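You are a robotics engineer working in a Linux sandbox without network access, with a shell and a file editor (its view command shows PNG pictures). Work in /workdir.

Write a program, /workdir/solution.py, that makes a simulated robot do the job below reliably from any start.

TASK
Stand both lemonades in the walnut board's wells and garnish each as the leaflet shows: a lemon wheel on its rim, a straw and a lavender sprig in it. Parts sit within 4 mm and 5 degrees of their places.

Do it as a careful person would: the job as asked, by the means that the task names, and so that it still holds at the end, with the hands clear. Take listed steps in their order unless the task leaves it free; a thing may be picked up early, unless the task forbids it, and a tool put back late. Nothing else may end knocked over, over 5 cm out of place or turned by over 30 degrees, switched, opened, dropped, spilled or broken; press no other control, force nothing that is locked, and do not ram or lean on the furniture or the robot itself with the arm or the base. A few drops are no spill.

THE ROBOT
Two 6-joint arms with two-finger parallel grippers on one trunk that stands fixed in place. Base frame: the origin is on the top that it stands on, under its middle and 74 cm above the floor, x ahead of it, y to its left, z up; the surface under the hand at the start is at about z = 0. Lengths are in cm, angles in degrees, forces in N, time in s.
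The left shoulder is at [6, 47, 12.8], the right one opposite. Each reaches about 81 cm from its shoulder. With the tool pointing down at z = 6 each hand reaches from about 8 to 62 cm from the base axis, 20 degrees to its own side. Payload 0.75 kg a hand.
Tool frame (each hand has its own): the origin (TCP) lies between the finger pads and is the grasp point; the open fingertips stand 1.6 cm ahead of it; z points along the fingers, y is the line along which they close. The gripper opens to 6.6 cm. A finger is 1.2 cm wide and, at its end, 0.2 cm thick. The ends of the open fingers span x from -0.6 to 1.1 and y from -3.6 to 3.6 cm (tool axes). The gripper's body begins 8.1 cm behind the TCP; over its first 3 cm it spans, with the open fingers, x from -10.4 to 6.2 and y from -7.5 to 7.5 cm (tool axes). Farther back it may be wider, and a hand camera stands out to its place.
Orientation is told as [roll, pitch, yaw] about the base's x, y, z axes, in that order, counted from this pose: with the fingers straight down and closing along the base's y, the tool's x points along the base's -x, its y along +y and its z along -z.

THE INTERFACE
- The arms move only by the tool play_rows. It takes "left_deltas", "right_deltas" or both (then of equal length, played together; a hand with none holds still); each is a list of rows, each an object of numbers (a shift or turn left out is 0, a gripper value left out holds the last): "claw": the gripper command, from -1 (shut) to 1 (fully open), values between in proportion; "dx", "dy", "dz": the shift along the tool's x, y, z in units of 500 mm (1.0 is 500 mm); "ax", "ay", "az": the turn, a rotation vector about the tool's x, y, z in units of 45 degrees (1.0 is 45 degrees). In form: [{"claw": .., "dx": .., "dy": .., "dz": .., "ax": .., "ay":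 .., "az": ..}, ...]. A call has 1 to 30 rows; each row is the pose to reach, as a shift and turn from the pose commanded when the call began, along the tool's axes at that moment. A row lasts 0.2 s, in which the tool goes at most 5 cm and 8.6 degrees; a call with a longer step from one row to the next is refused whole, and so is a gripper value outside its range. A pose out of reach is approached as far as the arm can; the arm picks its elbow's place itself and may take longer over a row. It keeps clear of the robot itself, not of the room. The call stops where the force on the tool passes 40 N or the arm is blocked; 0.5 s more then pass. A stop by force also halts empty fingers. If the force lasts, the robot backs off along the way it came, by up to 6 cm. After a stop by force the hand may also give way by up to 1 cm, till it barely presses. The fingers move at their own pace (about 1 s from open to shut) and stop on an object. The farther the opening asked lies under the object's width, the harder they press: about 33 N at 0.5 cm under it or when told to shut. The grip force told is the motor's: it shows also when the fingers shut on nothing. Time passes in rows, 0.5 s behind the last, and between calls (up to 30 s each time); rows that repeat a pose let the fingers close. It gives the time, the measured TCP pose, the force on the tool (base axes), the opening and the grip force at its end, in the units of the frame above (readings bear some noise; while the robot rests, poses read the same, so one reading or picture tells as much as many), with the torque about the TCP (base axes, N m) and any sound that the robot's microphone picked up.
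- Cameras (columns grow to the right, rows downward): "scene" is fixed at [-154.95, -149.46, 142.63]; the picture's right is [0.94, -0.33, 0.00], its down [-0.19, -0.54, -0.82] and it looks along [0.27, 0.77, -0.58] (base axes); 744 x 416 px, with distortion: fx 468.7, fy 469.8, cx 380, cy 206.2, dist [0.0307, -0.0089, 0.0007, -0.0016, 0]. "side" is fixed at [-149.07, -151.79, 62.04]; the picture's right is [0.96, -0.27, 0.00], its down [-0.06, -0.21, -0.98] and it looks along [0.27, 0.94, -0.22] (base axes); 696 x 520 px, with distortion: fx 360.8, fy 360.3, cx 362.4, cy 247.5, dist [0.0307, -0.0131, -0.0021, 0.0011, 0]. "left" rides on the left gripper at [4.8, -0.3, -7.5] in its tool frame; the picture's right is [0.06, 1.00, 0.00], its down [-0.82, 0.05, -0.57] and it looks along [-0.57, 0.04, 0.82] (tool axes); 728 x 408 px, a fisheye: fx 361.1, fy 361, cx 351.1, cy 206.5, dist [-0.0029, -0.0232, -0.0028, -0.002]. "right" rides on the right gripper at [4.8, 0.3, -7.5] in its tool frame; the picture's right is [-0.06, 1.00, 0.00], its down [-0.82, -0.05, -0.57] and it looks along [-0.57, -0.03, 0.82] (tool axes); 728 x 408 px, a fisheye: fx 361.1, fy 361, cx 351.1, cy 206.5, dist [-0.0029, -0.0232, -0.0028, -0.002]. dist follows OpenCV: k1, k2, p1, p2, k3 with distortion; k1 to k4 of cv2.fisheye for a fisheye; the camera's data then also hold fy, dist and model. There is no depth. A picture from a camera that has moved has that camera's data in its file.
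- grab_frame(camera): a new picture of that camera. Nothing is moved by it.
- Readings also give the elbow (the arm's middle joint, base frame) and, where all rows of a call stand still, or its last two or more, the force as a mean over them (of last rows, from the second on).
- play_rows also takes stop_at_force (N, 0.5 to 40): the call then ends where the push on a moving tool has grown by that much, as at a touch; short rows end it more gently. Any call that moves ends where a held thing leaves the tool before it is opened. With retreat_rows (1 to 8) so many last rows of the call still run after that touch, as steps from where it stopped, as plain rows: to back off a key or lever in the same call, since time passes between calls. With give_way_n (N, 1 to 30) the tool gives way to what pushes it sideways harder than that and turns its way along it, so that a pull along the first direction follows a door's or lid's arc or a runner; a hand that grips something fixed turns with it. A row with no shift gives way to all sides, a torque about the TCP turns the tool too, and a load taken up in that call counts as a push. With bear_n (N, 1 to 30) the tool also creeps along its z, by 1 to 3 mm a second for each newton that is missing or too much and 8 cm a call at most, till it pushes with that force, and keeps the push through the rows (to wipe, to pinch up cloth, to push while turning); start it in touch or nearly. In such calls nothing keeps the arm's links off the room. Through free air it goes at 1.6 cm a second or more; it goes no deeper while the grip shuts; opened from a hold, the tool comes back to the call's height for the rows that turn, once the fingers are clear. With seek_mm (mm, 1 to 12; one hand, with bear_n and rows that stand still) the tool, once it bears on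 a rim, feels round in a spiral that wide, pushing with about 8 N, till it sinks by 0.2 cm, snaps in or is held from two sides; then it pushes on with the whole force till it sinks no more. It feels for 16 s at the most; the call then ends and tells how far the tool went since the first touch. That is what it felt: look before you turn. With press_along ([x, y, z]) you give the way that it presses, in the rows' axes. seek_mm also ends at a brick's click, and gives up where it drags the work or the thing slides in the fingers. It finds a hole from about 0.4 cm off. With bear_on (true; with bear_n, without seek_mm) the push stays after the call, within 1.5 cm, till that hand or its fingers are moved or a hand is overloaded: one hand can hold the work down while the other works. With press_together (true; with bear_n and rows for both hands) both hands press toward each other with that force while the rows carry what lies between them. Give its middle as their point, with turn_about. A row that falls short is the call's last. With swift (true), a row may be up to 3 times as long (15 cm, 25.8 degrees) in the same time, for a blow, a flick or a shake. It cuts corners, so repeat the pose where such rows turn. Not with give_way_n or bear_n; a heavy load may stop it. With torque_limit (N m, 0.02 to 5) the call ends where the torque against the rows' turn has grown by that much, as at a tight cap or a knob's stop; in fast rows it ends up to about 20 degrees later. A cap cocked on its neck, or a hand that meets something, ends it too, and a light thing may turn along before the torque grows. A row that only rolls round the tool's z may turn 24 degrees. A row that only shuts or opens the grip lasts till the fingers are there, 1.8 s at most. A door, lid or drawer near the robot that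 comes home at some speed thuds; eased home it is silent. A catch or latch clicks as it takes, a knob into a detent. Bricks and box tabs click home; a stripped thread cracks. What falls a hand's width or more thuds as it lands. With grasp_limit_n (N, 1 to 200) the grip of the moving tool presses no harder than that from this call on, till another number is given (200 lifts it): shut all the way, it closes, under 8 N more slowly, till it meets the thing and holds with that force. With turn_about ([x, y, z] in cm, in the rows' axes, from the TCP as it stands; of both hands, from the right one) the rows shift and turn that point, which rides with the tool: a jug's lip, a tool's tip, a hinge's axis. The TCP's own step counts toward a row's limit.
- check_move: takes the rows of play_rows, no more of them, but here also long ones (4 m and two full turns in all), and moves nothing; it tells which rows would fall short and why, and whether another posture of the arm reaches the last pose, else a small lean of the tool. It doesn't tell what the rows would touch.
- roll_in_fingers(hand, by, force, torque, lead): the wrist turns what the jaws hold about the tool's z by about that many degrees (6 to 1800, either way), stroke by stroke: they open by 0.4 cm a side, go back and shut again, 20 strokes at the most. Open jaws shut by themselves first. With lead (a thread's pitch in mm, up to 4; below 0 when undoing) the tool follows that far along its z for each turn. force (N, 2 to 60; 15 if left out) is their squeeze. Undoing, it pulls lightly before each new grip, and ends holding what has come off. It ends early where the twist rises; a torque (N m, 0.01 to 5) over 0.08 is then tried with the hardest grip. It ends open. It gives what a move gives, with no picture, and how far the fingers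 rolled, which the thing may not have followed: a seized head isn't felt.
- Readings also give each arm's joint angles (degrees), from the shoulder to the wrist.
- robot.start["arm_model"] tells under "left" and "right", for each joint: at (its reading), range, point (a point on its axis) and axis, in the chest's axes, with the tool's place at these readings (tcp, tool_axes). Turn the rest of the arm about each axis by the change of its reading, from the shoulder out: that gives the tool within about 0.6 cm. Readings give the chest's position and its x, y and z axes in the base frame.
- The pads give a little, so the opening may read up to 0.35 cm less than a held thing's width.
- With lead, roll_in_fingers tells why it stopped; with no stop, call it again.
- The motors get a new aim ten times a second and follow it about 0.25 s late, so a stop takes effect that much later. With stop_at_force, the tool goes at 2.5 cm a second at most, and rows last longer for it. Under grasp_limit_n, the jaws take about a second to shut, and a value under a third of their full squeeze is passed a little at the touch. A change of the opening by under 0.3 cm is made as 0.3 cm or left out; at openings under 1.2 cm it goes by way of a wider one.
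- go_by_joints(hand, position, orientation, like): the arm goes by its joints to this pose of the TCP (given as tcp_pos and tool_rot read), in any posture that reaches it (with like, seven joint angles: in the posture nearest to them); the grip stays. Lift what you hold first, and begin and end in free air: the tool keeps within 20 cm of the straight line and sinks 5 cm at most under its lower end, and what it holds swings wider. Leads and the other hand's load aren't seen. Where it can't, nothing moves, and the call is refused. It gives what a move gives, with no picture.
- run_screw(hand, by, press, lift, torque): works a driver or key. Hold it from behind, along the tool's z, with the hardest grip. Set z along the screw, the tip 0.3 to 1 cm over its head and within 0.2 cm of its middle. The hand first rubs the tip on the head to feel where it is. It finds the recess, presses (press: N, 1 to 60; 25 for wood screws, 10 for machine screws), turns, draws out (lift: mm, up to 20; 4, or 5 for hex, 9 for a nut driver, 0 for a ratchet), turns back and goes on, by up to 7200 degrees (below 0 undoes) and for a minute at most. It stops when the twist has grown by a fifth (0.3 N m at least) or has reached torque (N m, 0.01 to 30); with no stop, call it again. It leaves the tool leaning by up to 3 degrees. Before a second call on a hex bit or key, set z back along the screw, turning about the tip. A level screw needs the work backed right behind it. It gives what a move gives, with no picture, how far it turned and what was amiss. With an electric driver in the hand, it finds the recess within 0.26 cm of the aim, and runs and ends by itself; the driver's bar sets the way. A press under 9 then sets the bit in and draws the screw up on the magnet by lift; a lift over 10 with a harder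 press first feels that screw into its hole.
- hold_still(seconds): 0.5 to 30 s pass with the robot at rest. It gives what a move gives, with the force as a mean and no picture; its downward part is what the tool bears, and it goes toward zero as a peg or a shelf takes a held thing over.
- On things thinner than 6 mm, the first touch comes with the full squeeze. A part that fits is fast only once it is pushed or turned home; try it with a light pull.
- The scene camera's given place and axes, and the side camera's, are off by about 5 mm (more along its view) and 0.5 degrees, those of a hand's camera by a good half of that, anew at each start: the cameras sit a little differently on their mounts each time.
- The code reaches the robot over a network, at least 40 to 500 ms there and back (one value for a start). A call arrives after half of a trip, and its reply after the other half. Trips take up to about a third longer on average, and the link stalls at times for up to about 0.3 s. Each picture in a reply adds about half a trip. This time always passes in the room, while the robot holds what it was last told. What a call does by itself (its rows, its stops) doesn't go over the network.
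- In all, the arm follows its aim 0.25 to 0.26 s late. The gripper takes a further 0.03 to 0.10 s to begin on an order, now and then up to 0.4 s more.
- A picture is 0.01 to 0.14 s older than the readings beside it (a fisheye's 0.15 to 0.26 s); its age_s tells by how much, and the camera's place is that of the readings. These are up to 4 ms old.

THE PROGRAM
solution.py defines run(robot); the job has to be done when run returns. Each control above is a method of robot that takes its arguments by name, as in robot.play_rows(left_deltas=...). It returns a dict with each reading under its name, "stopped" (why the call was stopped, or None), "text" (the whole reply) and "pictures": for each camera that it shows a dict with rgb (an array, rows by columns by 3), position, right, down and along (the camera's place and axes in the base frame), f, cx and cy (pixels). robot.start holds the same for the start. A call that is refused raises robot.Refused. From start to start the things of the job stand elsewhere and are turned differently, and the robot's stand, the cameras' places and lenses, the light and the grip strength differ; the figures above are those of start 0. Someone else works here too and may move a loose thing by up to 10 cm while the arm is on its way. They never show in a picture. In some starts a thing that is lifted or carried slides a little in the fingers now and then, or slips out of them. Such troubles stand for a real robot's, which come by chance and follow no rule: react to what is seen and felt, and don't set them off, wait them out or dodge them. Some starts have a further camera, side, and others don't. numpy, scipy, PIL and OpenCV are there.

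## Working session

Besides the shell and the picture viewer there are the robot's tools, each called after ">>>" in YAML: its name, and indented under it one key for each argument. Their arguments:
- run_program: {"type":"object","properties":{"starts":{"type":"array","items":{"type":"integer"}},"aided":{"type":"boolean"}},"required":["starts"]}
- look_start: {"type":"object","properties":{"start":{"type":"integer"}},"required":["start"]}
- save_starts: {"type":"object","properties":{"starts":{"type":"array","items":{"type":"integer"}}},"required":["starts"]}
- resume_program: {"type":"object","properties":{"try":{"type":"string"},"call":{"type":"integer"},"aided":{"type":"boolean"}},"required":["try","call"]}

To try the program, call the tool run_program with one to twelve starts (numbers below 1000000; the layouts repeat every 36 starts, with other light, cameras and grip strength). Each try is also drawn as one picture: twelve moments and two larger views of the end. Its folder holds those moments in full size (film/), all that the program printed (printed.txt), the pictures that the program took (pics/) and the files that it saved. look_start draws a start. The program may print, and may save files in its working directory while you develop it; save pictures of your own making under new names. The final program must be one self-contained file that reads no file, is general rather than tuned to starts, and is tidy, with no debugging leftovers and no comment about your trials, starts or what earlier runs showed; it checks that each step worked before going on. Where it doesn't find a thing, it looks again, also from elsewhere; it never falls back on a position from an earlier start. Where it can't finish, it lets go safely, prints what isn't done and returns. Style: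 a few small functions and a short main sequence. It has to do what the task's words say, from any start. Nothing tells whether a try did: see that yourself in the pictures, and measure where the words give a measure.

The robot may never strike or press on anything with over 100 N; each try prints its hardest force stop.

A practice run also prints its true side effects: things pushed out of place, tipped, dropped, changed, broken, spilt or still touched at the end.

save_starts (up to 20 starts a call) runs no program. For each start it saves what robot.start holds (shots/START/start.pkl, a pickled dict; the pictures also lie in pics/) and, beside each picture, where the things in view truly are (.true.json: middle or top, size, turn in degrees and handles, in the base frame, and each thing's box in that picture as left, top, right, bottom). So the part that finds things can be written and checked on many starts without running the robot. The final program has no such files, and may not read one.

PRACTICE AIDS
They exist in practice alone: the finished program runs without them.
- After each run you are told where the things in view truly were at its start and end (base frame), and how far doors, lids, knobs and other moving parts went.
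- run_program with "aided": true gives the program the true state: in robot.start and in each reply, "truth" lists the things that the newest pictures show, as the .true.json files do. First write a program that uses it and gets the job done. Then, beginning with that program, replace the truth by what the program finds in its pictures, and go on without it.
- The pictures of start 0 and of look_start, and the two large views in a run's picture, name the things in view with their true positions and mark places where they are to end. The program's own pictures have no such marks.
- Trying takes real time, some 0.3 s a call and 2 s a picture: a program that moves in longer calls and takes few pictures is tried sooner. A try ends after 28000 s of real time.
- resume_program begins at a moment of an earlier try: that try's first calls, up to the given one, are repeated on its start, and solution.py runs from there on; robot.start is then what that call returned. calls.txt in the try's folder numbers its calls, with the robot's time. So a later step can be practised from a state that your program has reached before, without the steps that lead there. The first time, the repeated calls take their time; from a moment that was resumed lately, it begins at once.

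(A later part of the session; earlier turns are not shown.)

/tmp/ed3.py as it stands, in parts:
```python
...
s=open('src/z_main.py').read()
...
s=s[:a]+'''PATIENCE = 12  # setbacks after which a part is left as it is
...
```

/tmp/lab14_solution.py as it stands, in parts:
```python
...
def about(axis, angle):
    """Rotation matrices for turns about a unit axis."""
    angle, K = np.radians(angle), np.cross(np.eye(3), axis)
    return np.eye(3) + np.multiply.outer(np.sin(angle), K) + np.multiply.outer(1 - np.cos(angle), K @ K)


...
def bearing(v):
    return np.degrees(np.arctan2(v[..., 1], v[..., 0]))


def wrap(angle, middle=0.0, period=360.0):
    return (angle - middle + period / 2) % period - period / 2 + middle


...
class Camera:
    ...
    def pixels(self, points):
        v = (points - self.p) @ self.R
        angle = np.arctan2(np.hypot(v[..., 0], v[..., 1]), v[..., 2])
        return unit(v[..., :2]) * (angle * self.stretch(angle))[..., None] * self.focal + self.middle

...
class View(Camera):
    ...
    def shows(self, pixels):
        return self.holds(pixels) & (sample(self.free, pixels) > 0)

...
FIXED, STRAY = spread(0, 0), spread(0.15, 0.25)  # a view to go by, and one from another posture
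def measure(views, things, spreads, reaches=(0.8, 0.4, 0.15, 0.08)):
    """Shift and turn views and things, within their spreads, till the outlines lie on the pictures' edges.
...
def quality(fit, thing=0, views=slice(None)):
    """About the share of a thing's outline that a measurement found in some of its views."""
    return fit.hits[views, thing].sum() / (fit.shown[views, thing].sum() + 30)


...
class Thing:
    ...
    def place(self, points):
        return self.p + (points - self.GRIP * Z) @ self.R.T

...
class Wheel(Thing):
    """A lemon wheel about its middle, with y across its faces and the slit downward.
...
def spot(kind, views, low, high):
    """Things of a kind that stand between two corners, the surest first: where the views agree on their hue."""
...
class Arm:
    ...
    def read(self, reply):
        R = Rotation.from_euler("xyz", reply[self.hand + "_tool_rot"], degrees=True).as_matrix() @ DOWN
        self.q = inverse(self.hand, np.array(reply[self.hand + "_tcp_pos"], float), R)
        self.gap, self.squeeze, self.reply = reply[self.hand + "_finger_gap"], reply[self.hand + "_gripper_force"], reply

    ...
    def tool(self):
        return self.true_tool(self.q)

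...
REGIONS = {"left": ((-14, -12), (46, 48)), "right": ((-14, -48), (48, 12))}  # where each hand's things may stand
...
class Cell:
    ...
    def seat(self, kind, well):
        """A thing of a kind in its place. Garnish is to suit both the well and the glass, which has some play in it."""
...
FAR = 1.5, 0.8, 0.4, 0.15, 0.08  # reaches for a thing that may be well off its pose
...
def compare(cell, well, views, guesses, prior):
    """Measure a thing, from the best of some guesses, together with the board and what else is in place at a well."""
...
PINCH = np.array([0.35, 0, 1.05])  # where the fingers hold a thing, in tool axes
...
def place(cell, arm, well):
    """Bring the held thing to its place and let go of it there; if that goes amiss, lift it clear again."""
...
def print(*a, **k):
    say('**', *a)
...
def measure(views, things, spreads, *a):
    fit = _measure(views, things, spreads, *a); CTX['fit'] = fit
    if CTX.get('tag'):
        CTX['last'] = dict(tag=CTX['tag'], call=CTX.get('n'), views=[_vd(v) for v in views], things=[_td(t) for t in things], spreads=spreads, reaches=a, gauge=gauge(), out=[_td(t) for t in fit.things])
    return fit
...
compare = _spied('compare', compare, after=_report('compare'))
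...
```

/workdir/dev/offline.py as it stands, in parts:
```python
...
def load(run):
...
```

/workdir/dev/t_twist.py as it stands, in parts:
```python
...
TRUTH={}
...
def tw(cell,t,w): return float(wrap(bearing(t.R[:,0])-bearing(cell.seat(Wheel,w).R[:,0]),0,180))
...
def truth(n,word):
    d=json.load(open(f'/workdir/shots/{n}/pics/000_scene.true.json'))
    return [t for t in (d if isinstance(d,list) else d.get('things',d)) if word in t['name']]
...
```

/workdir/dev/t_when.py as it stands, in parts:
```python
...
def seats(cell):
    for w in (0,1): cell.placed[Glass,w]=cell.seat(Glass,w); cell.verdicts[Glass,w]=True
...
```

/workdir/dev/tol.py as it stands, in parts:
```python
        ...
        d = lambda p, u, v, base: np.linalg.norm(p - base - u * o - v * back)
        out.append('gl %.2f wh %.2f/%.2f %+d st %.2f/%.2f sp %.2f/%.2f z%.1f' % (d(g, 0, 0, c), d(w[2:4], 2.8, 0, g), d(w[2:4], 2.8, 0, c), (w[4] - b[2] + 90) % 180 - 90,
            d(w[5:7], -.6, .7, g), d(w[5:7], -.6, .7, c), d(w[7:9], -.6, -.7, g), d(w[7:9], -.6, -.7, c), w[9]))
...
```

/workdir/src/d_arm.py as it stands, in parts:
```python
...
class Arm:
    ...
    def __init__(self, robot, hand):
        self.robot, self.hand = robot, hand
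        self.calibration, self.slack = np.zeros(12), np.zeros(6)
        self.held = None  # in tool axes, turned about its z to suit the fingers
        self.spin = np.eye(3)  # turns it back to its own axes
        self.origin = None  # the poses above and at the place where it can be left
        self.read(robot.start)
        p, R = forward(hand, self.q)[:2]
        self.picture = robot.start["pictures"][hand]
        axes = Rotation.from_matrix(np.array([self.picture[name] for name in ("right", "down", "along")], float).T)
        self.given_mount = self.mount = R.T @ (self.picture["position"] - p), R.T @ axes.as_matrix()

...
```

```bash
cd /workdir; cat > /tmp/t14.py <<'E'
exec(open('/workdir/dev/t_twist.py').read())
for run in sys.argv[1:]:
  try:
    n=int(run.split('start')[1]); cell,V=load(run); ks=V.keys; views=[V(k) for k in ks[:24]]; T=truth(n,'wheel'); o=[]
    for f in spot(Wheel,views,*REGIONS['right']):
        t=f.things[0]; c=t.place(0*Z); x=min(T,key=lambda x:np.linalg.norm(c[:2]-x['centre'][:2])) if T else None
        o.append('q%.2f '%quality(f)+('d%.1f %+.1f'%(np.linalg.norm(c-x['centre']),wrap(bearing(t.R[:,0])-x['yaw'],0,180)) if T else str(c)))
    g=[]; tools={}
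    for k in ks[20:110]:
        f=glob.glob(f'/workdir/runs/{run}/pics/{k:03d}_*.json')[0]
        if 'right' in f:
            d=json.load(open(f)); arm=cell.arms['right']; A=Rotation.from_matrix(np.array([d['right'],d['down'],d['along']]).T).as_matrix(); R=A@arm.given_mount[1].T
            tools[k]=np.array(d['position'])-R@arm.given_mount[0]
    for k,p in tools.items():
        i=ks.index(k); a,b=tools.get(ks[i-1]),tools.get(ks[i-2])
        if a is not None and b is not None and p[2]<10 and p[1]<-10 and np.linalg.norm(a-p)<3.3 and np.linalg.norm(b-a)<6 and T:
            vs=[V(j,3.0) for j in ks[i:i-3:-1]]+[V(j) for j in ks[i-3:i-5:-1]]; v=vs[0]; x=min(T,key=lambda x:np.linalg.norm(v.tool[0][:2]-x['centre'][:2]))
            f=measure(vs,[Wheel(v.tool[0]+v.tool[1]@(PINCH+2*Z),about(Z,x['yaw']))],[FIXED]+[STRAY]*4+[Wheel.SPREAD],FAR); g.append('%.2f/%.2f'%(quality(f),quality(f,views=0)))
    r=[]
    for w in (0,1):
        seats(cell); s=cell.seat(Wheel,w); vs=[v for v in map(V,ks[-16:]) if v.shows(v.pixels(s.place(Wheel.MARKS))).all() and np.linalg.norm(v.p-s.p)<36][-4:]
        try: r.append('%+.1f(%+d)'%(tw(cell,compare(cell,w,vs,[s],Wheel.LOOSE),w),TRUTH.get(n,[99,99])[w]))
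        except Exception as e: r.append('n/a')
    print(n,' | '.join(o),' GRIP',*g,' TWIST',*r,flush=True)
  except Exception as e: print(run,repr(e),flush=True)
E
export OMP_NUM_THREADS=1 OPENBLAS_NUM_THREADS=1
time (python3 /tmp/t14.py 093_start{37,41,43,44,51,55,56,62,66,67} 114_start88 114_start93 > /tmp/a.txt 2>&1 & python3 /tmp/t14.py 093_start{68,70} 102_start{72,74,75,76,78,81} 085_start{65,58} 114_start89 > /tmp/b.txt 2>&1; wait); cat /tmp/a.txt /tmp/b.txt
```

```text
37 q0.80 d0.3 +0.4 | q0.78 d0.3 -0.1  GRIP 0.70/0.48 0.74/0.54  TWIST -0.1(+0) +1.0(+0)
41 q0.80 d0.3 -0.5 | q0.74 d0.3 -0.5  GRIP 0.82/0.65 0.74/0.55  TWIST +2.1(+1) +1.2(+1)
43 q0.76 d0.4 -0.7 | q0.76 d0.3 -0.4  GRIP 0.81/0.66 0.86/0.68  TWIST -0.8(-1) -0.0(+1)
44 q0.81 d0.6 +0.7 | q0.68 d0.6 +0.7 | q0.32 d1.1 +1.4  GRIP 0.79/0.66 0.70/0.54  TWIST -2.1(-2) -1.3(-1)
51 q0.54 d0.4 +0.0 | q0.41 d0.8 -3.6  GRIP 0.74/0.60 0.67/0.53  TWIST -0.2(+0) -4.7(-5)
55 q0.80 d0.4 +0.2 | q0.77 d0.4 -0.8  GRIP 0.76/0.66 0.76/0.64  TWIST +0.4(+0) +0.9(+0)
56 q0.77 d0.3 -1.0 | q0.73 d0.2 -1.0  GRIP 0.77/0.57 0.72/0.55  TWIST +2.3(+1) -1.2(-1)
62 q0.82 d0.5 +0.2 | q0.80 d0.7 +0.3  GRIP 0.70/0.51 0.75/0.63  TWIST -0.2(+0) +0.9(+1)
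66 q0.77 d0.3 -1.5 | q0.67 d0.4 -1.4  GRIP 0.65/0.52 0.73/0.57  TWIST +4.4(+2) +0.9(+0)
67 q0.81 d1.1 +0.5 | q0.70 d1.0 -0.8  GRIP 0.62/0.43 0.71/0.52  TWIST -0.5(+1) +0.8(+1)
88 q0.82 d0.7 -0.4 | q0.72 d0.8 -0.3 | q0.20 d1.8 +74.7  GRIP 0.71/0.54 0.80/0.57  TWIST -3.2(+99) +1.9(+99)
93 q0.77 d0.6 +0.3 | q0.75 d0.7 -0.4  GRIP 0.82/0.66 0.82/0.66  TWIST -0.3(+99) +3.8(+99)
68 q0.75 d0.4 -0.1 | q0.75 d0.6 -0.5  GRIP 0.69/0.43 0.74/0.64  TWIST -1.8(+0) -1.6(+0)
70 q0.76 d0.6 +0.0 | q0.75 d0.6 +0.3  GRIP 0.68/0.52 0.81/0.64  TWIST -0.5(+0) +0.2(+1)
72 q0.80 d0.5 -1.0 | q0.73 d0.3 -1.7  GRIP 0.72/0.49 0.69/0.52  TWIST +2.6(+1) -1.3(+0)
74 q0.73 d0.2 +0.7 | q0.71 d0.2 +1.5  GRIP 0.69/0.54 0.71/0.54  TWIST +0.1(-1) -1.9(-1)
75 q0.78 d0.6 +0.1 | q0.66 d0.5 -0.7  GRIP 0.75/0.60 0.81/0.65  TWIST +0.1(+0) +1.8(+1)
76 q0.70 d0.3 -0.5 | q0.60 d0.4 -0.1  GRIP 0.81/0.66 0.80/0.64  TWIST -1.9(+0) -1.5(-1)
78 q0.72 d1.0 +0.9 | q0.71 d1.0 +0.6  GRIP 0.73/0.62 0.69/0.49  TWIST -0.4(+0) -1.3(-1)
81 q0.77 d0.7 +0.5 | q0.77 d0.7 +0.5  GRIP 0.74/0.57 0.79/0.62  TWIST -1.0(-1) -0.8(-1)
65 q0.73 d0.9 -0.0 | q0.70 d0.9 +0.2  GRIP 0.69/0.57 0.72/0.52  TWIST +0.4(+99) +8.1(+99)
58 q0.83 d0.1 -1.2 | q0.74 d0.1 -0.2  GRIP 0.72/0.58 0.74/0.61  TWIST n/a n/a
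89 q0.82 d0.3 +0.5 | q0.77 d0.4 +0.8  GRIP 0.78/0.64 0.70/0.54  TWIST n/a -1.7(+99)
real	3m20.470s
user	5m39.474s
sys	0m2.812s
```

```bash
cd /workdir && ls && ls old | tail -20 && cat dev/mk.sh
```

```text
__pycache__
dev
old
pics
runs
shots
solution.py
src
start0
e_cell.py
final_A.py
final_B.py
final_C.py
final_D.py
final_E.py
final_F.py
src_0300
src_0714
src_0900
src_1315
src_1430
src_1900
src_2100
src_2300
src_B
src_C
src_D
src_E
src_F
#!/bin/bash
# usage: mk.sh [final | lab.py try call]  -> solution.py, with the dev kit unless final
cd /workdir
if [ "$1" = final ]; then cat src/[a-z]_*.py > solution.py; else cat src/[a-z]_*.py ${1:+dev/$1} dev/devkit.py > solution.py; fi
if [ -n "$2" ]; then echo "SNAP = $(grep "^($3," runs/$2/snaps.txt | tail -1)" >> solution.py; fi
python3 -m py_compile solution.py
```

```bash
cd /workdir && dev/mk.sh final; cp solution.py old/final_G.py; rm -rf old/src_G; cp -r src old/src_G; wc solution.py; diff old/final_F.py old/final_G.py; python3 -m pyflakes solution.py 2>&1 | head; grep -n "open(\|imwrite\|pickle\|truth" solution.py | head
```

```text
 1760 11172 84992 solution.py
212c212,214
<         self.maps = {"light": np.log(rgb.mean(2)), "blue": rgb[..., 2] / 255, "red": red - green, "yellow": green - blue}
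---
>         zest = cv2.GaussianBlur(rgb[..., 1] - rgb[..., 2] - 0.8 * np.abs(rgb[..., 0] - 1.1 * rgb[..., 1]), (0, 0), 0.7)
>         self.maps = {"light": np.log(rgb.mean(2)), "blue": rgb[..., 2] / 255, "red": red - green, "yellow": green - blue,
>                      "zest": zest / 255}
505c507
<     HELD, LOOSE = spread(0.6, 0.8), spread(0.6, (0.8, 0.8, 4))
---
>     HELD, LOOSE = spread(0.6, 0.8), spread(0.6, (0.8, 0.8, 5))
510c512
<     SEAT, STAGES, DROP, LEEWAY = (2.8, 0, 14.6), np.outer([5, 3.3, 0.5], Z), -0.05, (0.45, 0.36, 0.5)
---
>     SEAT, STAGES, DROP, LEEWAY = (2.8, 0, 14.6), np.outer([5, 3.3, 0.5], Z), -0.05, (0.45, 0.3, 0.5)
517c519
<             return -7 * rise(at, "yellow") * (at("yellow", -2) > 0.4) * (at("red", -2) < 0.35)
---
>             return -35 * rise(at, "zest", -1) * (at("zest", -3) > np.maximum(0.09, at("zest", 2.5) / 0.6))
521,526c523
<         curves = [(*(part[(np.abs(curve[0][:, 0]) > 0.6) | (curve[0][:, 2] > 0)] for part in curve), edge)]
<         if abs(unit(eye)[1]) > 0.5:
<             face = 0.35 * np.sign(eye[1]) * Y
<             slit = joined(line(face + [0.2 * s, 0, -1.9], face + [0.2 * s, 0, 0.2], -s * X, 7) for s in (1, -1))
<             curves.append((*slit, edge))
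<         return curves
---
>         return [(*(part[(np.abs(curve[0][:, 0]) > 0.6) | (curve[0][:, 2] > 0)] for part in curve), edge)]
556c553
<     SEAT, DROP, LEEWAY = (-0.62, 0.64, 1.2), 0.45, (0.38, 0.38, 1.5)
---
>     SEAT, DROP, LEEWAY = (-0.62, 0.64, 1.2), 0.45, (0.34, 0.32, 1.5)
1142c1139
<         """A thing of a kind in its place. A stick is to suit both the well and the glass, which has some play in it."""
---
>         """A thing of a kind in its place. Garnish is to suit both the well and the glass, which has some play in it."""
1145c1142,1143
<             middle += (self.placed[Glass, well].place(0 * Z) - middle) * (1 if kind is Wheel else 0.5)
---
>             play = (self.placed[Glass, well].place(0 * Z) - middle) @ self.board.R
>             middle += self.board.R @ (play * [1 if kind is Wheel else 0.5, 0.5, 0])
1367c1365
<         angle = np.hypot(angle, 0.6 * twist)  # pictures tell a twist only roughly
---
>         angle = np.hypot(angle, 1.1 * twist)  # pictures understate a twist
1370c1368
<         doubt = 1.35 if (Sprig, well) in cell.placed else 1
---
>         doubt = 1.55 if (Sprig, well) in cell.placed else 1
python3.13: No module named pyflakes
```

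>>> run_program:
  starts: [99,100,101,102,103,104,105,106,107,108,109,110]

```text
start 99: the program ran to its end; ended at 1583 s after 979 calls; force stops 0; side effects: none; picture: runs/136_start99/film.png
truly, at the start (base frame, cm): walnut serving board middle [15.2, -5.1, 0.9], turned -95.0 degrees; slim lemonade glass middle [12.6, 14.1, 7.5], turned -126.0 degrees; slit lemon wheel middle [9.3, -22.8, 3.2], turned -29.0 degrees; copper straw middle [22.9, -29.8, 10.6], turned -71.0 degrees; cut lavender sprig middle [22.7, 14.5, 11.2], turned -91.0 degrees; slim lemonade glass middle [5.9, 29.9, 7.5], turned -77.0 degrees; slit lemon wheel middle [6.5, -27.6, 3.2], turned -29.0 degrees; copper straw middle [24.7, -35.1, 10.6], turned -71.0 degrees; cut lavender sprig middle [23.5, 28.1, 11.2], turned -81.0 degrees; leaflet middle [41.4, -2.6, 13.3], turned -85.0 degrees; white bud vase middle [22.1, 17.0, 3.5], turned -90.0 degrees; bamboo straw holder middle [23.8, -32.5, 2.5], turned -71.0 degrees; steel garnish dish middle [10.8, -26.8, 1.8], turned -119.0 degrees; white bud vase middle [22.1, 30.2, 3.5], turned -79.0 degrees
truly, at the end (base frame, cm): walnut serving board middle [15.2, -5.1, 0.9], turned -95.0 degrees; slim lemonade glass middle [14.4, -11.1, 8.3], turned -105.0 degrees; slit lemon wheel middle [14.3, -13.8, 15.4], turned -95.0 degrees; copper straw middle [15.3, -10.6, 12.0], turned -32.0 degrees; cut lavender sprig middle [13.9, -10.4, 13.5], turned -37.0 degrees; slim lemonade glass middle [15.6, 0.9, 8.3], turned -25.0 degrees; slit lemon wheel middle [16.1, 3.5, 15.4], turned -96.0 degrees; copper straw middle [16.3, 0.4, 12.0], turned -51.0 degrees; cut lavender sprig middle [15.0, 0.4, 13.5], turned -28.0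 degrees; bamboo straw holder middle [23.8, -32.5, 2.5], turned -71.0 degrees; white bud vase middle [22.1, 30.2, 3.5], turned -79.0 degrees; steel garnish dish middle [10.8, -26.8, 1.8], turned -119.0 degrees; white bud vase middle [22.1, 17.0, 3.5], turned -90.0 degrees

start 100: the program ran to its end; ended at 1789 s after 989 calls; force stops 0; side effects: none; picture: runs/136_start100/film.png
truly, at the start (base frame, cm): walnut serving board middle [16.6, 2.9, 0.9], turned -92.0 degrees; slim lemonade glass middle [6.5, 21.7, 7.5], turned -120.0 degrees; slit lemon wheel middle [13.0, -20.7, 3.2], turned 4.0 degrees; copper straw middle [28.1, -9.8, 10.6], turned -75.0 degrees; cut lavender sprig middle [28.8, 9.2, 11.2], turned -103.0 degrees; slim lemonade glass middle [17.5, 30.7, 7.5], turned -118.0 degrees; slit lemon wheel middle [13.4, -26.3, 3.2], turned 4.0 degrees; copper straw middle [29.6, -15.2, 10.6], turned -75.0 degrees; cut lavender sprig middle [27.7, 22.3, 11.2], turned -118.0 degrees; bamboo straw holder middle [28.8, -12.5, 2.5], turned -75.0 degrees; leaflet middle [47.0, -9.5, 13.3], turned -92.0 degrees; white bud vase middle [28.7, 11.8, 3.5], turned -102.0 degrees; white bud vase middle [27.9, 24.9, 3.5], turned -116.0 degrees; steel garnish dish middle [16.5, -23.3, 1.8], turned -86.0 degrees
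truly, at the end (base frame, cm): walnut serving board middle [16.6, 2.9, 0.9], turned -92.0 degrees; slim lemonade glass middle [16.3, -3.2, 8.3], turned -101.0 degrees; slit lemon wheel middle [16.2, -5.8, 15.4], turned 87.0 degrees; copper straw middle [17.1, -2.5, 12.0], turned -59.0 degrees; cut lavender sprig middle [15.7, -2.5, 13.5], turned -16.0 degrees; slim lemonade glass middle [17.0, 8.9, 8.3], turned -113.0 degrees; slit lemon wheel middle [17.0, 11.6, 15.4], turned 87.0 degrees; copper straw middle [17.6, 8.4, 12.0], turned -24.0 degrees; cut lavender sprig middle [16.2, 8.4, 13.5], turned -8.0 degrees; white bud vase middle [27.9, 24.9, 3.5], turned -116.0 degrees; steel garnish dish middle [16.5, -23.3, 1.8], turned -86.0 degrees; bamboo straw holder middle [28.8, -12.5, 2.5], turned -75.0 degrees; white bud vase middle [28.7, 11.8, 3.5], turned -102.0 degrees

start 101: the program ran to its end; ended at 2660 s after 1468 calls; force stops 0; side effects: none; picture: runs/136_start101/film.png
truly, at the start (base frame, cm): walnut serving board middle [17.0, 2.3, 0.9], turned -82.0 degrees; slim lemonade glass middle [3.5, 20.2, 7.5], turned -90.0 degrees; slit lemon wheel middle [4.8, -17.2, 3.2], turned 9.0 degrees; copper straw middle [32.6, -18.7, 10.6], turned -75.0 degrees; cut lavender sprig middle [27.6, 17.8, 11.2], turned -95.0 degrees; slim lemonade glass middle [15.5, 23.1, 7.5], turned -111.0 degrees; slit lemon wheel middle [5.7, -22.7, 3.2], turned 9.0 degrees; copper straw middle [34.0, -24.1, 10.6], turned -75.0 degrees; cut lavender sprig middle [15.5, 32.4, 11.2], turned -56.0 degrees; leaflet middle [42.3, 9.3, 13.3], turned -92.0 degrees; white bud vase middle [27.2, 20.3, 3.5], turned -94.0 degrees; bamboo straw holder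 middle [33.3, -21.4, 2.5], turned -75.0 degrees; white bud vase middle [13.3, 33.8, 3.5], turned -54.0 degrees; steel garnish dish middle [8.6, -19.4, 1.8], turned -81.0 degrees
truly, at the end (base frame, cm): walnut serving board middle [17.0, 2.3, 0.9], turned -82.0 degrees; slim lemonade glass middle [17.8, -3.7, 8.3], turned -75.0 degrees; slit lemon wheel middle [15.9, 10.8, 15.4], turned 99.0 degrees; copper straw middle [18.3, -2.9, 12.0], turned -63.0 degrees; cut lavender sprig middle [16.9, -3.1, 13.5], turned -49.0 degrees; slim lemonade glass middle [16.3, 8.1, 8.3], turned -173.0 degrees; slit lemon wheel middle [18.3, -6.3, 15.4], turned -82.0 degrees; copper straw middle [17.1, 7.9, 12.0], turned -43.0 degrees; cut lavender sprig middle [15.8, 7.4, 13.5], turned -17.0 degrees; white bud vase middle [13.3, 33.8, 3.5], turned -54.0 degrees; white bud vase middle [27.2, 20.3, 3.5], turned -94.0 degrees; bamboo straw holder middle [33.3, -21.4, 2.5], turned -75.0 degrees; steel garnish dish middle [8.6, -19.4, 1.8], turned -81.0 degrees; leaflet middle [42.3, 9.3, 13.3], turned -92.0 degrees
the right straw is not in its place
the right lavender sprig is not in its place
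the left lavender sprig is not in its place

start 102: the program ran to its end; ended at 1859 s after 1000 calls; force stops 0; side effects: gn wheel2 broken; picture: runs/136_start102/film.png
truly, at the start (base frame, cm): walnut serving board middle [21.5, -1.9, 0.9], turned -77.0 degrees; slim lemonade glass middle [3.1, 10.6, 7.5], turned -122.0 degrees; slit lemon wheel middle [1.9, -21.8, 3.2], turned 7.0 degrees; copper straw middle [26.4, -21.6, 10.6], turned -99.0 degrees; cut lavender sprig middle [22.2, 22.3, 11.2], turned -88.0 degrees; slim lemonade glass middle [2.6, 20.7, 7.5], turned -112.0 degrees; slit lemon wheel middle [2.5, -27.4, 3.2], turned 7.0 degrees; copper straw middle [25.5, -27.2, 10.6], turned -99.0 degrees; cut lavender sprig middle [34.7, 30.7, 11.2], turned -71.0 degrees; leaflet middle [45.5, -9.8, 13.3], turned -83.0 degrees; bamboo straw holder middle [26.0, -24.4, 2.5], turned -99.0 degrees; white bud vase middle [21.5, 24.8, 3.5], turned -87.0 degrees; white bud vase middle [32.9, 32.5, 3.5], turned -69.0 degrees; steel garnish dish middle [5.5, -24.2, 1.8], turned -83.0 degrees
truly, at the end (base frame, cm): walnut serving board middle [21.5, -1.8, 0.9], turned -77.0 degrees; slim lemonade glass middle [20.2, 3.9, 8.3], turned -104.0 degrees; slit lemon wheel middle [19.7, 6.6, 15.4], turned -76.0 degrees; copper straw middle [23.3, -7.0, 12.0], turned -86.0 degrees; cut lavender sprig middle [22.0, -7.2, 13.5], turned -22.0 degrees; slim lemonade glass middle [22.9, -7.6, 8.3], turned -83.0 degrees; slit lemon wheel middle [23.4, -10.3, 15.4], turned -79.0 degrees; copper straw middle [21.0, 3.7, 12.0], turned -61.0 degrees; cut lavender sprig middle [19.7, 3.2, 13.5], turned -16.0 degrees; white bud vase middle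 [21.5, 24.8, 3.5], turned -87.0 degrees; bamboo straw holder middle [26.0, -24.4, 2.5], turned -99.0 degrees; white bud vase middle [32.9, 32.5, 3.5], turned -69.0 degrees; steel garnish dish middle [5.6, -24.2, 1.8], turned -83.0 degrees

start 103: the program ran to its end; ended at 1716 s after 1031 calls; force stops 0; side effects: gn wheel2 broken; picture: runs/136_start103/film.png
truly, at the start (base frame, cm): walnut serving board middle [21.2, -9.5, 0.9], turned -101.0 degrees; slim lemonade glass middle [7.9, 12.9, 7.5], turned -107.0 degrees; slit lemon wheel middle [1.4, -25.6, 3.2], turned 12.0 degrees; copper straw middle [35.7, -32.8, 10.6], turned -122.0 degrees; cut lavender sprig middle [20.9, 12.2, 11.2], turned -78.0 degrees; slim lemonade glass middle [0.9, 21.7, 7.5], turned -79.0 degrees; slit lemon wheel middle [2.5, -31.1, 3.2], turned 12.0 degrees; copper straw middle [32.7, -37.6, 10.6], turned -122.0 degrees; cut lavender sprig middle [22.4, 23.6, 11.2], turned -80.0 degrees; bamboo straw holder middle [34.2, -35.2, 2.5], turned -122.0 degrees; white bud vase middle [20.9, 25.7, 3.5], turned -78.0 degrees; leaflet middle [44.0, 1.3, 13.3], turned -97.0 degrees; steel garnish dish middle [5.2, -27.7, 1.8], turned -78.0 degrees; white bud vase middle [19.7, 14.5, 3.5], turned -76.0 degrees
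truly, at the end (base frame, cm): walnut serving board middle [21.2, -9.5, 0.9], turned -101.0 degrees; slim lemonade glass middle [22.4, -3.5, 8.3], turned -85.0 degrees; slit lemon wheel middle [22.9, -0.8, 15.4], turned -101.0 degrees; copper straw middle [20.8, -14.9, 12.0], turned -79.0 degrees; cut lavender sprig middle [21.7, -3.9, 13.5], turned -37.0 degrees; slim lemonade glass middle [20.0, -15.5, 8.3], turned -47.0 degrees; slit lemon wheel middle [19.5, -18.2, 15.4], turned 81.0 degrees; copper straw middle [23.0, -4.1, 12.0], turned -67.0 degrees; cut lavender sprig middle [19.4, -14.6, 13.5], turned -60.0 degrees; white bud vase middle [20.9, 25.7, 3.5], turned -78.0 degrees; bamboo straw holder middle [34.2, -35.2, 2.5], turned -122.0 degrees; steel garnish dish middle [5.2, -27.7, 1.8], turned -78.0 degrees; white bud vase middle [19.7, 14.5, 3.5], turned -76.0 degrees
the lavender sprig is not where it was

start 104: the program ran to its end; ended at 1629 s after 1002 calls; force stops 0; side effects: none; picture: runs/136_start104/film.png
truly, at the start (base frame, cm): walnut serving board middle [16.8, 0.1, 0.9], turned -108.0 degrees; slim lemonade glass middle [8.6, 24.7, 7.5], turned -104.0 degrees; slit lemon wheel middle [4.1, -23.8, 3.2], turned 27.0 degrees; copper straw middle [23.2, -19.1, 10.6], turned -55.0 degrees; cut lavender sprig middle [30.6, 19.3, 11.2], turned -86.0 degrees; slim lemonade glass middle [15.0, 34.8, 7.5], turned -80.0 degrees; slit lemon wheel middle [6.7, -28.8, 3.2], turned 27.0 degrees; copper straw middle [26.4, -23.7, 10.6], turned -55.0 degrees; cut lavender sprig middle [23.8, 25.0, 11.2], turned -102.0 degrees; leaflet middle [47.6, 8.2, 13.3], turned -81.0 degrees; bamboo straw holder middle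 [24.8, -21.4, 2.5], turned -55.0 degrees; white bud vase middle [29.8, 21.7, 3.5], turned -85.0 degrees; white bud vase middle [23.2, 27.5, 3.5], turned -100.0 degrees; steel garnish dish middle [8.4, -24.7, 1.8], turned -63.0 degrees
truly, at the end (base frame, cm): walnut serving board middle [16.8, 0.1, 0.9], turned -108.0 degrees; slim lemonade glass middle [14.8, -5.6, 8.3], turned -85.0 degrees; slit lemon wheel middle [19.5, 8.5, 15.4], turned 71.0 degrees; copper straw middle [15.7, -5.3, 12.0], turned -46.0 degrees; cut lavender sprig middle [14.4, -4.8, 13.5], turned -23.0 degrees; slim lemonade glass middle [18.6, 5.9, 8.3], turned 17.0 degrees; slit lemon wheel middle [14.1, -8.2, 15.4], turned -108.0 degrees; copper straw middle [19.0, 5.3, 12.0], turned -35.0 degrees; cut lavender sprig middle [17.7, 5.6, 13.5], turned -25.0 degrees; white bud vase middle [23.2, 27.5, 3.5], turned -100.0 degrees; bamboo straw holder middle [24.8, -21.4, 2.5], turned -55.0 degrees; steel garnish dish middle [8.4, -24.7, 1.8], turned -63.0 degrees; white bud vase middle [29.8, 21.7, 3.5], turned -85.0 degrees

start 105: the program ran to its end; ended at 2026 s after 1018 calls; force stops 0; side effects: none; picture: runs/136_start105/film.png
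truly, at the start (base frame, cm): walnut serving board middle [19.0, 2.9, 0.9], turned -93.0 degrees; slim lemonade glass middle [1.0, 12.4, 7.5], turned -109.0 degrees; slit lemon wheel middle [10.8, -16.2, 3.2], turned -38.0 degrees; copper straw middle [30.3, -23.1, 10.6], turned -91.0 degrees; cut lavender sprig middle [17.4, 24.2, 11.2], turned -56.0 degrees; slim lemonade glass middle [1.7, 26.6, 7.5], turned -113.0 degrees; slit lemon wheel middle [7.3, -20.6, 3.2], turned -38.0 degrees; copper straw middle [30.1, -28.7, 10.6], turned -91.0 degrees; cut lavender sprig middle [31.1, 21.9, 11.2], turned -62.0 degrees; white bud vase middle [29.0, 23.4, 3.5], turned -60.0 degrees; leaflet middle [48.7, 3.2, 13.3], turned -86.0 degrees; bamboo straw holder middle [30.2, -25.9, 2.5], turned -91.0 degrees; white bud vase middle [15.4, 25.8, 3.5], turned -55.0 degrees; steel garnish dish middle [11.7, -20.5, 1.8], turned -128.0 degrees
truly, at the end (base frame, cm): walnut serving board middle [19.0, 2.9, 0.9], turned -93.0 degrees; slim lemonade glass middle [18.8, -3.1, 8.3], turned -58.0 degrees; slit lemon wheel middle [19.7, 11.6, 15.4], turned -93.0 degrees; copper straw middle [19.5, -2.5, 12.0], turned -61.0 degrees; cut lavender sprig middle [18.1, -2.5, 13.5], turned -14.0 degrees; slim lemonade glass middle [19.6, 8.9, 8.3], turned -71.0 degrees; slit lemon wheel middle [18.7, -5.8, 15.4], turned -93.0 degrees; copper straw middle [20.1, 8.3, 12.0], turned -50.0 degrees; cut lavender sprig middle [18.7, 8.4, 13.5], turned -6.0 degrees; white bud vase middle [15.4, 25.8, 3.5], turned -55.0 degrees; bamboo straw holder middle [30.2, -25.9, 2.5], turned -91.0 degrees; white bud vase middle [29.0, 23.4, 3.5], turned -60.0 degrees; steel garnish dish middle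 [11.7, -20.5, 1.8], turned -128.0 degrees

start 106: the program ran to its end; ended at 1667 s after 997 calls; force stops 0; side effects: none; picture: runs/136_start106/film.png
truly, at the start (base frame, cm): walnut serving board middle [21.8, 0.8, 0.9], turned -92.0 degrees; slim lemonade glass middle [4.3, 12.4, 7.5], turned -83.0 degrees; slit lemon wheel middle [3.9, -24.2, 3.2], turned 23.0 degrees; copper straw middle [24.6, -25.4, 10.6], turned -124.0 degrees; cut lavender sprig middle [16.1, 21.2, 11.2], turned -70.0 degrees; slim lemonade glass middle [18.8, 36.1, 7.5], turned -57.0 degrees; slit lemon wheel middle [6.1, -29.3, 3.2], turned 23.0 degrees; copper straw middle [21.5, -30.1, 10.6], turned -124.0 degrees; cut lavender sprig middle [28.1, 33.9, 11.2], turned -120.0 degrees; leaflet middle [50.1, 8.0, 13.3], turned -85.0 degrees; bamboo straw holder middle [23.1, -27.7, 2.5], turned -124.0 degrees; white bud vase middle [14.7, 23.3, 3.5], turned -69.0 degrees; white bud vase middle [28.3, 36.4, 3.5], turned -118.0 degrees; steel garnish dish middle [8.1, -25.4, 1.8], turned -67.0 degrees
truly, at the end (base frame, cm): walnut serving board middle [21.8, 0.8, 0.9], turned -92.0 degrees; slim lemonade glass middle [21.7, -5.4, 8.3], turned -44.0 degrees; slit lemon wheel middle [22.1, 9.6, 15.4], turned 88.0 degrees; copper straw middle [22.2, -4.5, 12.0], turned -101.0 degrees; cut lavender sprig middle [20.8, -4.4, 13.5], turned -6.0 degrees; slim lemonade glass middle [22.0, 6.9, 8.3], turned -83.0 degrees; slit lemon wheel middle [21.6, -8.1, 15.4], turned -92.0 degrees; copper straw middle [22.8, 6.2, 12.0], turned -72.0 degrees; cut lavender sprig middle [21.4, 6.3, 13.5], turned -108.0 degrees; white bud vase middle [28.3, 36.4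, 3.5], turned -118.0 degrees; bamboo straw holder middle [23.1, -27.7, 2.5], turned -124.0 degrees; white bud vase middle [14.6, 23.3, 3.5], turned -69.0 degrees; steel garnish dish middle [8.1, -25.4, 1.8], turned -66.0 degrees

start 107: the program did not end by itself; ended at 201 s after 97 calls; force stops 0; side effects: none; picture: runs/136_start107/film.png
truly, at the start (base frame, cm): walnut serving board middle [15.5, 0.1, 0.9], turned -87.0 degrees; slim lemonade glass middle [5.6, 19.6, 7.5], turned -129.0 degrees; slit lemon wheel middle [16.1, -24.6, 3.2], turned -27.0 degrees; copper straw middle [32.3, -7.6, 10.6], turned -89.0 degrees; cut lavender sprig middle [28.6, 7.0, 11.2], turned -108.0 degrees; slim lemonade glass middle [8.7, 31.9, 7.5], turned -87.0 degrees; slit lemon wheel middle [13.6, -29.6, 3.2], turned -27.0 degrees; copper straw middle [32.5, -13.2, 10.6], turned -89.0 degrees; cut lavender sprig middle [19.3, 19.8, 11.2], turned -130.0 degrees; white bud vase middle [28.7, 9.5, 3.5], turned -107.0 degrees; leaflet middle [48.2, 0.7, 13.3], turned -86.0 degrees; bamboo straw holder middle [32.4, -10.4, 2.5], turned -89.0 degrees; steel garnish dish middle [17.9, -28.6, 1.8], turned -117.0 degrees; white bud vase middle [19.9, 22.3, 3.5], turned -128.0 degrees
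truly, at the end (base frame, cm): walnut serving board middle [15.5, 0.1, 0.9], turned -87.0 degrees; slim lemonade glass middle [5.6, 19.6, 7.5], turned -129.0 degrees; slit lemon wheel middle [16.1, -24.6, 3.2], turned -27.0 degrees; copper straw middle [32.3, -7.6, 10.6], turned -89.0 degrees; cut lavender sprig middle [28.6, 7.0, 11.2], turned -108.0 degrees; slim lemonade glass middle [8.7, 31.9, 7.5], turned -87.0 degrees; slit lemon wheel middle [13.6, -29.6, 3.2], turned -27.0 degrees; copper straw middle [32.5, -13.2, 10.6], turned -89.0 degrees; cut lavender sprig middle [19.3, 19.8, 11.2], turned -130.0 degrees; steel garnish dish middle [17.9, -28.6, 1.8], turned -117.0 degrees; white bud vase middle [19.9, 22.3, 3.5], turned -128.0 degrees; bamboo straw holder middle [32.4, -10.4, 2.5], turned -89.0 degrees

start 108: the program ran to its end; ended at 1882 s after 1170 calls; force stops 0; side effects: none; picture: runs/136_start108/film.png
truly, at the start (base frame, cm): walnut serving board middle [20.1, -0.5, 0.9], turned -94.0 degrees; slim lemonade glass middle [15.6, 18.7, 7.5], turned -124.0 degrees; slit lemon wheel middle [6.8, -22.1, 3.2], turned -32.0 degrees; copper straw middle [25.2, -22.7, 10.6], turned -79.0 degrees; cut lavender sprig middle [27.7, 19.5, 11.2], turned -91.0 degrees; slim lemonade glass middle [11.2, 33.9, 7.5], turned -74.0 degrees; slit lemon wheel middle [3.9, -26.8, 3.2], turned -32.0 degrees; copper straw middle [26.3, -28.2, 10.6], turned -79.0 degrees; cut lavender sprig middle [35.2, 28.8, 11.2], turned -111.0 degrees; leaflet middle [42.7, -6.6, 13.3], turned -89.0 degrees; white bud vase middle [27.1, 22.0, 3.5], turned -90.0 degrees; white bud vase middle [35.0, 31.4, 3.5], turned -109.0 degrees; bamboo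 straw holder middle [25.7, -25.4, 2.5], turned -79.0 degrees; steel garnish dish middle [8.2, -26.2, 1.8], turned -122.0 degrees
truly, at the end (base frame, cm): walnut serving board middle [20.1, -0.5, 0.9], turned -94.0 degrees; slim lemonade glass middle [19.7, -6.6, 8.3], turned -128.0 degrees; slit lemon wheel middle [19.7, -9.4, 15.4], turned -94.0 degrees; copper straw middle [20.5, -5.9, 12.0], turned -67.0 degrees; cut lavender sprig middle [19.2, -6.1, 13.5], turned -66.0 degrees; slim lemonade glass middle [20.7, 5.4, 8.3], turned 82.0 degrees; slit lemon wheel middle [20.9, 8.1, 15.4], turned -95.0 degrees; copper straw middle [21.3, 4.8, 12.0], turned -55.0 degrees; cut lavender sprig middle [19.9, 4.9, 13.5], turned -113.0 degrees; bamboo straw holder middle [25.7, -25.4, 2.5], turned -79.0 degrees; white bud vase middle [35.0, 31.4, 3.5], turned -109.0 degrees; white bud vase middle [27.1, 22.0, 3.5], turned -90.0 degrees; steel garnish dish middle [8.2, -26.2, 1.8], turned -122.0 degrees
the right lavender sprig is not in its place

start 109: the program ran to its end; ended at 1894 s after 1042 calls; force stops 0; side effects: none; picture: runs/136_start109/film.png
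truly, at the start (base frame, cm): walnut serving board middle [15.5, -6.9, 0.9], turned -90.0 degrees; slim lemonade glass middle [7.0, 14.1, 7.5], turned -61.0 degrees; slit lemon wheel middle [7.3, -26.2, 3.2], turned -4.0 degrees; copper straw middle [23.4, -28.9, 10.6], turned -108.0 degrees; cut lavender sprig middle [27.2, 5.2, 11.2], turned -105.0 degrees; slim lemonade glass middle [7.8, 25.9, 7.5], turned -58.0 degrees; slit lemon wheel middle [6.9, -31.8, 3.2], turned -4.0 degrees; copper straw middle [21.7, -34.2, 10.6], turned -108.0 degrees; cut lavender sprig middle [33.3, 17.6, 11.2], turned -90.0 degrees; white bud vase middle [32.2, 20.0, 3.5], turned -88.0 degrees; bamboo straw holder middle [22.5, -31.5, 2.5], turned -108.0 degrees; steel garnish dish middle [10.4, -29.2, 1.8], turned -94.0 degrees; leaflet middle [44.4, -11.8, 13.3], turned -98.0 degrees; white bud vase middle [27.2, 7.8, 3.5], turned -104.0 degrees
truly, at the end (base frame, cm): walnut serving board middle [15.5, -6.9, 0.9], turned -90.0 degrees; slim lemonade glass middle [15.5, -0.9, 8.3], turned -57.0 degrees; slit lemon wheel middle [15.5, 1.8, 15.4], turned -91.0 degrees; copper straw middle [15.9, -12.2, 12.0], turned -68.0 degrees; cut lavender sprig middle [14.8, -1.6, 13.5], turned -24.0 degrees; slim lemonade glass middle [15.5, -13.0, 8.3], turned -48.0 degrees; slit lemon wheel middle [15.4, -15.7, 15.4], turned 90.0 degrees; copper straw middle [16.1, -1.4, 12.0], turned -90.0 degrees; cut lavender sprig middle [14.6, -12.3, 13.5], turned -58.0 degrees; bamboo straw holder middle [22.5, -31.5, 2.5], turned -108.0 degrees; steel garnish dish middle [10.5, -29.2, 1.8], turned -94.0 degrees; white bud vase middle [32.2, 20.1, 3.5], turned -88.0 degrees; white bud vase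 middle [27.2, 7.8, 3.5], turned -104.0 degrees; leaflet middle [44.4, -11.8, 13.3], turned -98.0 degrees
the right arm falls short of its aim

start 110: the program ran to its end; ended at 1922 s after 1013 calls; force stops 0; side effects: none; picture: runs/136_start110/film.png
truly, at the start (base frame, cm): walnut serving board middle [16.9, -1.2, 0.9], turned -86.0 degrees; slim lemonade glass middle [19.1, 17.2, 7.5], turned -116.0 degrees; slit lemon wheel middle [1.1, -21.5, 3.2], turned -11.0 degrees; copper straw middle [25.0, -24.0, 10.6], turned -126.0 degrees; cut lavender sprig middle [29.7, 17.0, 11.2], turned -103.0 degrees; slim lemonade glass middle [5.9, 29.1, 7.5], turned -68.0 degrees; slit lemon wheel middle [0.1, -27.0, 3.2], turned -11.0 degrees; copper straw middle [21.7, -28.6, 10.6], turned -126.0 degrees; cut lavender sprig middle [24.7, 32.6, 11.2], turned -111.0 degrees; white bud vase middle [29.6, 19.5, 3.5], turned -102.0 degrees; leaflet middle [48.7, 3.2, 13.3], turned -99.0 degrees; bamboo straw holder middle [23.3, -26.3, 2.5], turned -126.0 degrees; white bud vase middle [24.5, 35.2, 3.5], turned -109.0 degrees; steel garnish dish middle [3.9, -24.9, 1.8], turned -101.0 degrees
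truly, at the end (base frame, cm): walnut serving board middle [16.9, -1.2, 0.9], turned -86.0 degrees; slim lemonade glass middle [17.1, -7.2, 8.3], turned -131.0 degrees; slit lemon wheel middle [16.1, 7.4, 15.4], turned -86.0 degrees; copper straw middle [17.8, -6.5, 12.0], turned -109.0 degrees; cut lavender sprig middle [16.4, -6.5, 13.5], turned -108.0 degrees; slim lemonade glass middle [16.4, 4.7, 8.3], turned -69.0 degrees; slit lemon wheel middle [17.3, -9.9, 15.4], turned -86.0 degrees; copper straw middle [17.1, 4.2, 12.0], turned -110.0 degrees; cut lavender sprig middle [15.8, 4.2, 13.5], turned -109.0 degrees; white bud vase middle [24.5, 35.2, 3.5], turned -109.0 degrees; bamboo straw holder middle [23.3, -26.3, 2.5], turned -126.0 degrees; white bud vase middle [29.6, 19.5, 3.5], turned -102.0 degrees; steel garnish dish middle [3.9, -24.9, 1.8], turned -101.0 degrees
```

```bash
cd /workdir; for s in 99 100 101 102 103 104 105 106 107 108 109 110; do echo "== $s"; cat runs/136_start$s/printed.txt; done; ls runs/136_start107; tail -8 runs/136_start107/calls.txt | cut -c1-300
```

```text
== 99
== 100
== 101
the right straw is not in its place
the right lavender sprig is not in its place
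the left lavender sprig is not in its place
== 102
== 103
the lavender sprig is not where it was
== 104
== 105
== 106
== 107
== 108
the right lavender sprig is not in its place
== 109
the right arm falls short of its aim
== 110
calls.txt
film
film.png
pics
printed.txt
solution.py
90 191.3 s check_move
91 194.0 s play_rows
92 195.3 s hold_still
93 195.5 s grab_frame
94 196.1 s check_move
95 199.1 s play_rows
96 200.3 s hold_still
97 200.6 s grab_frame
```

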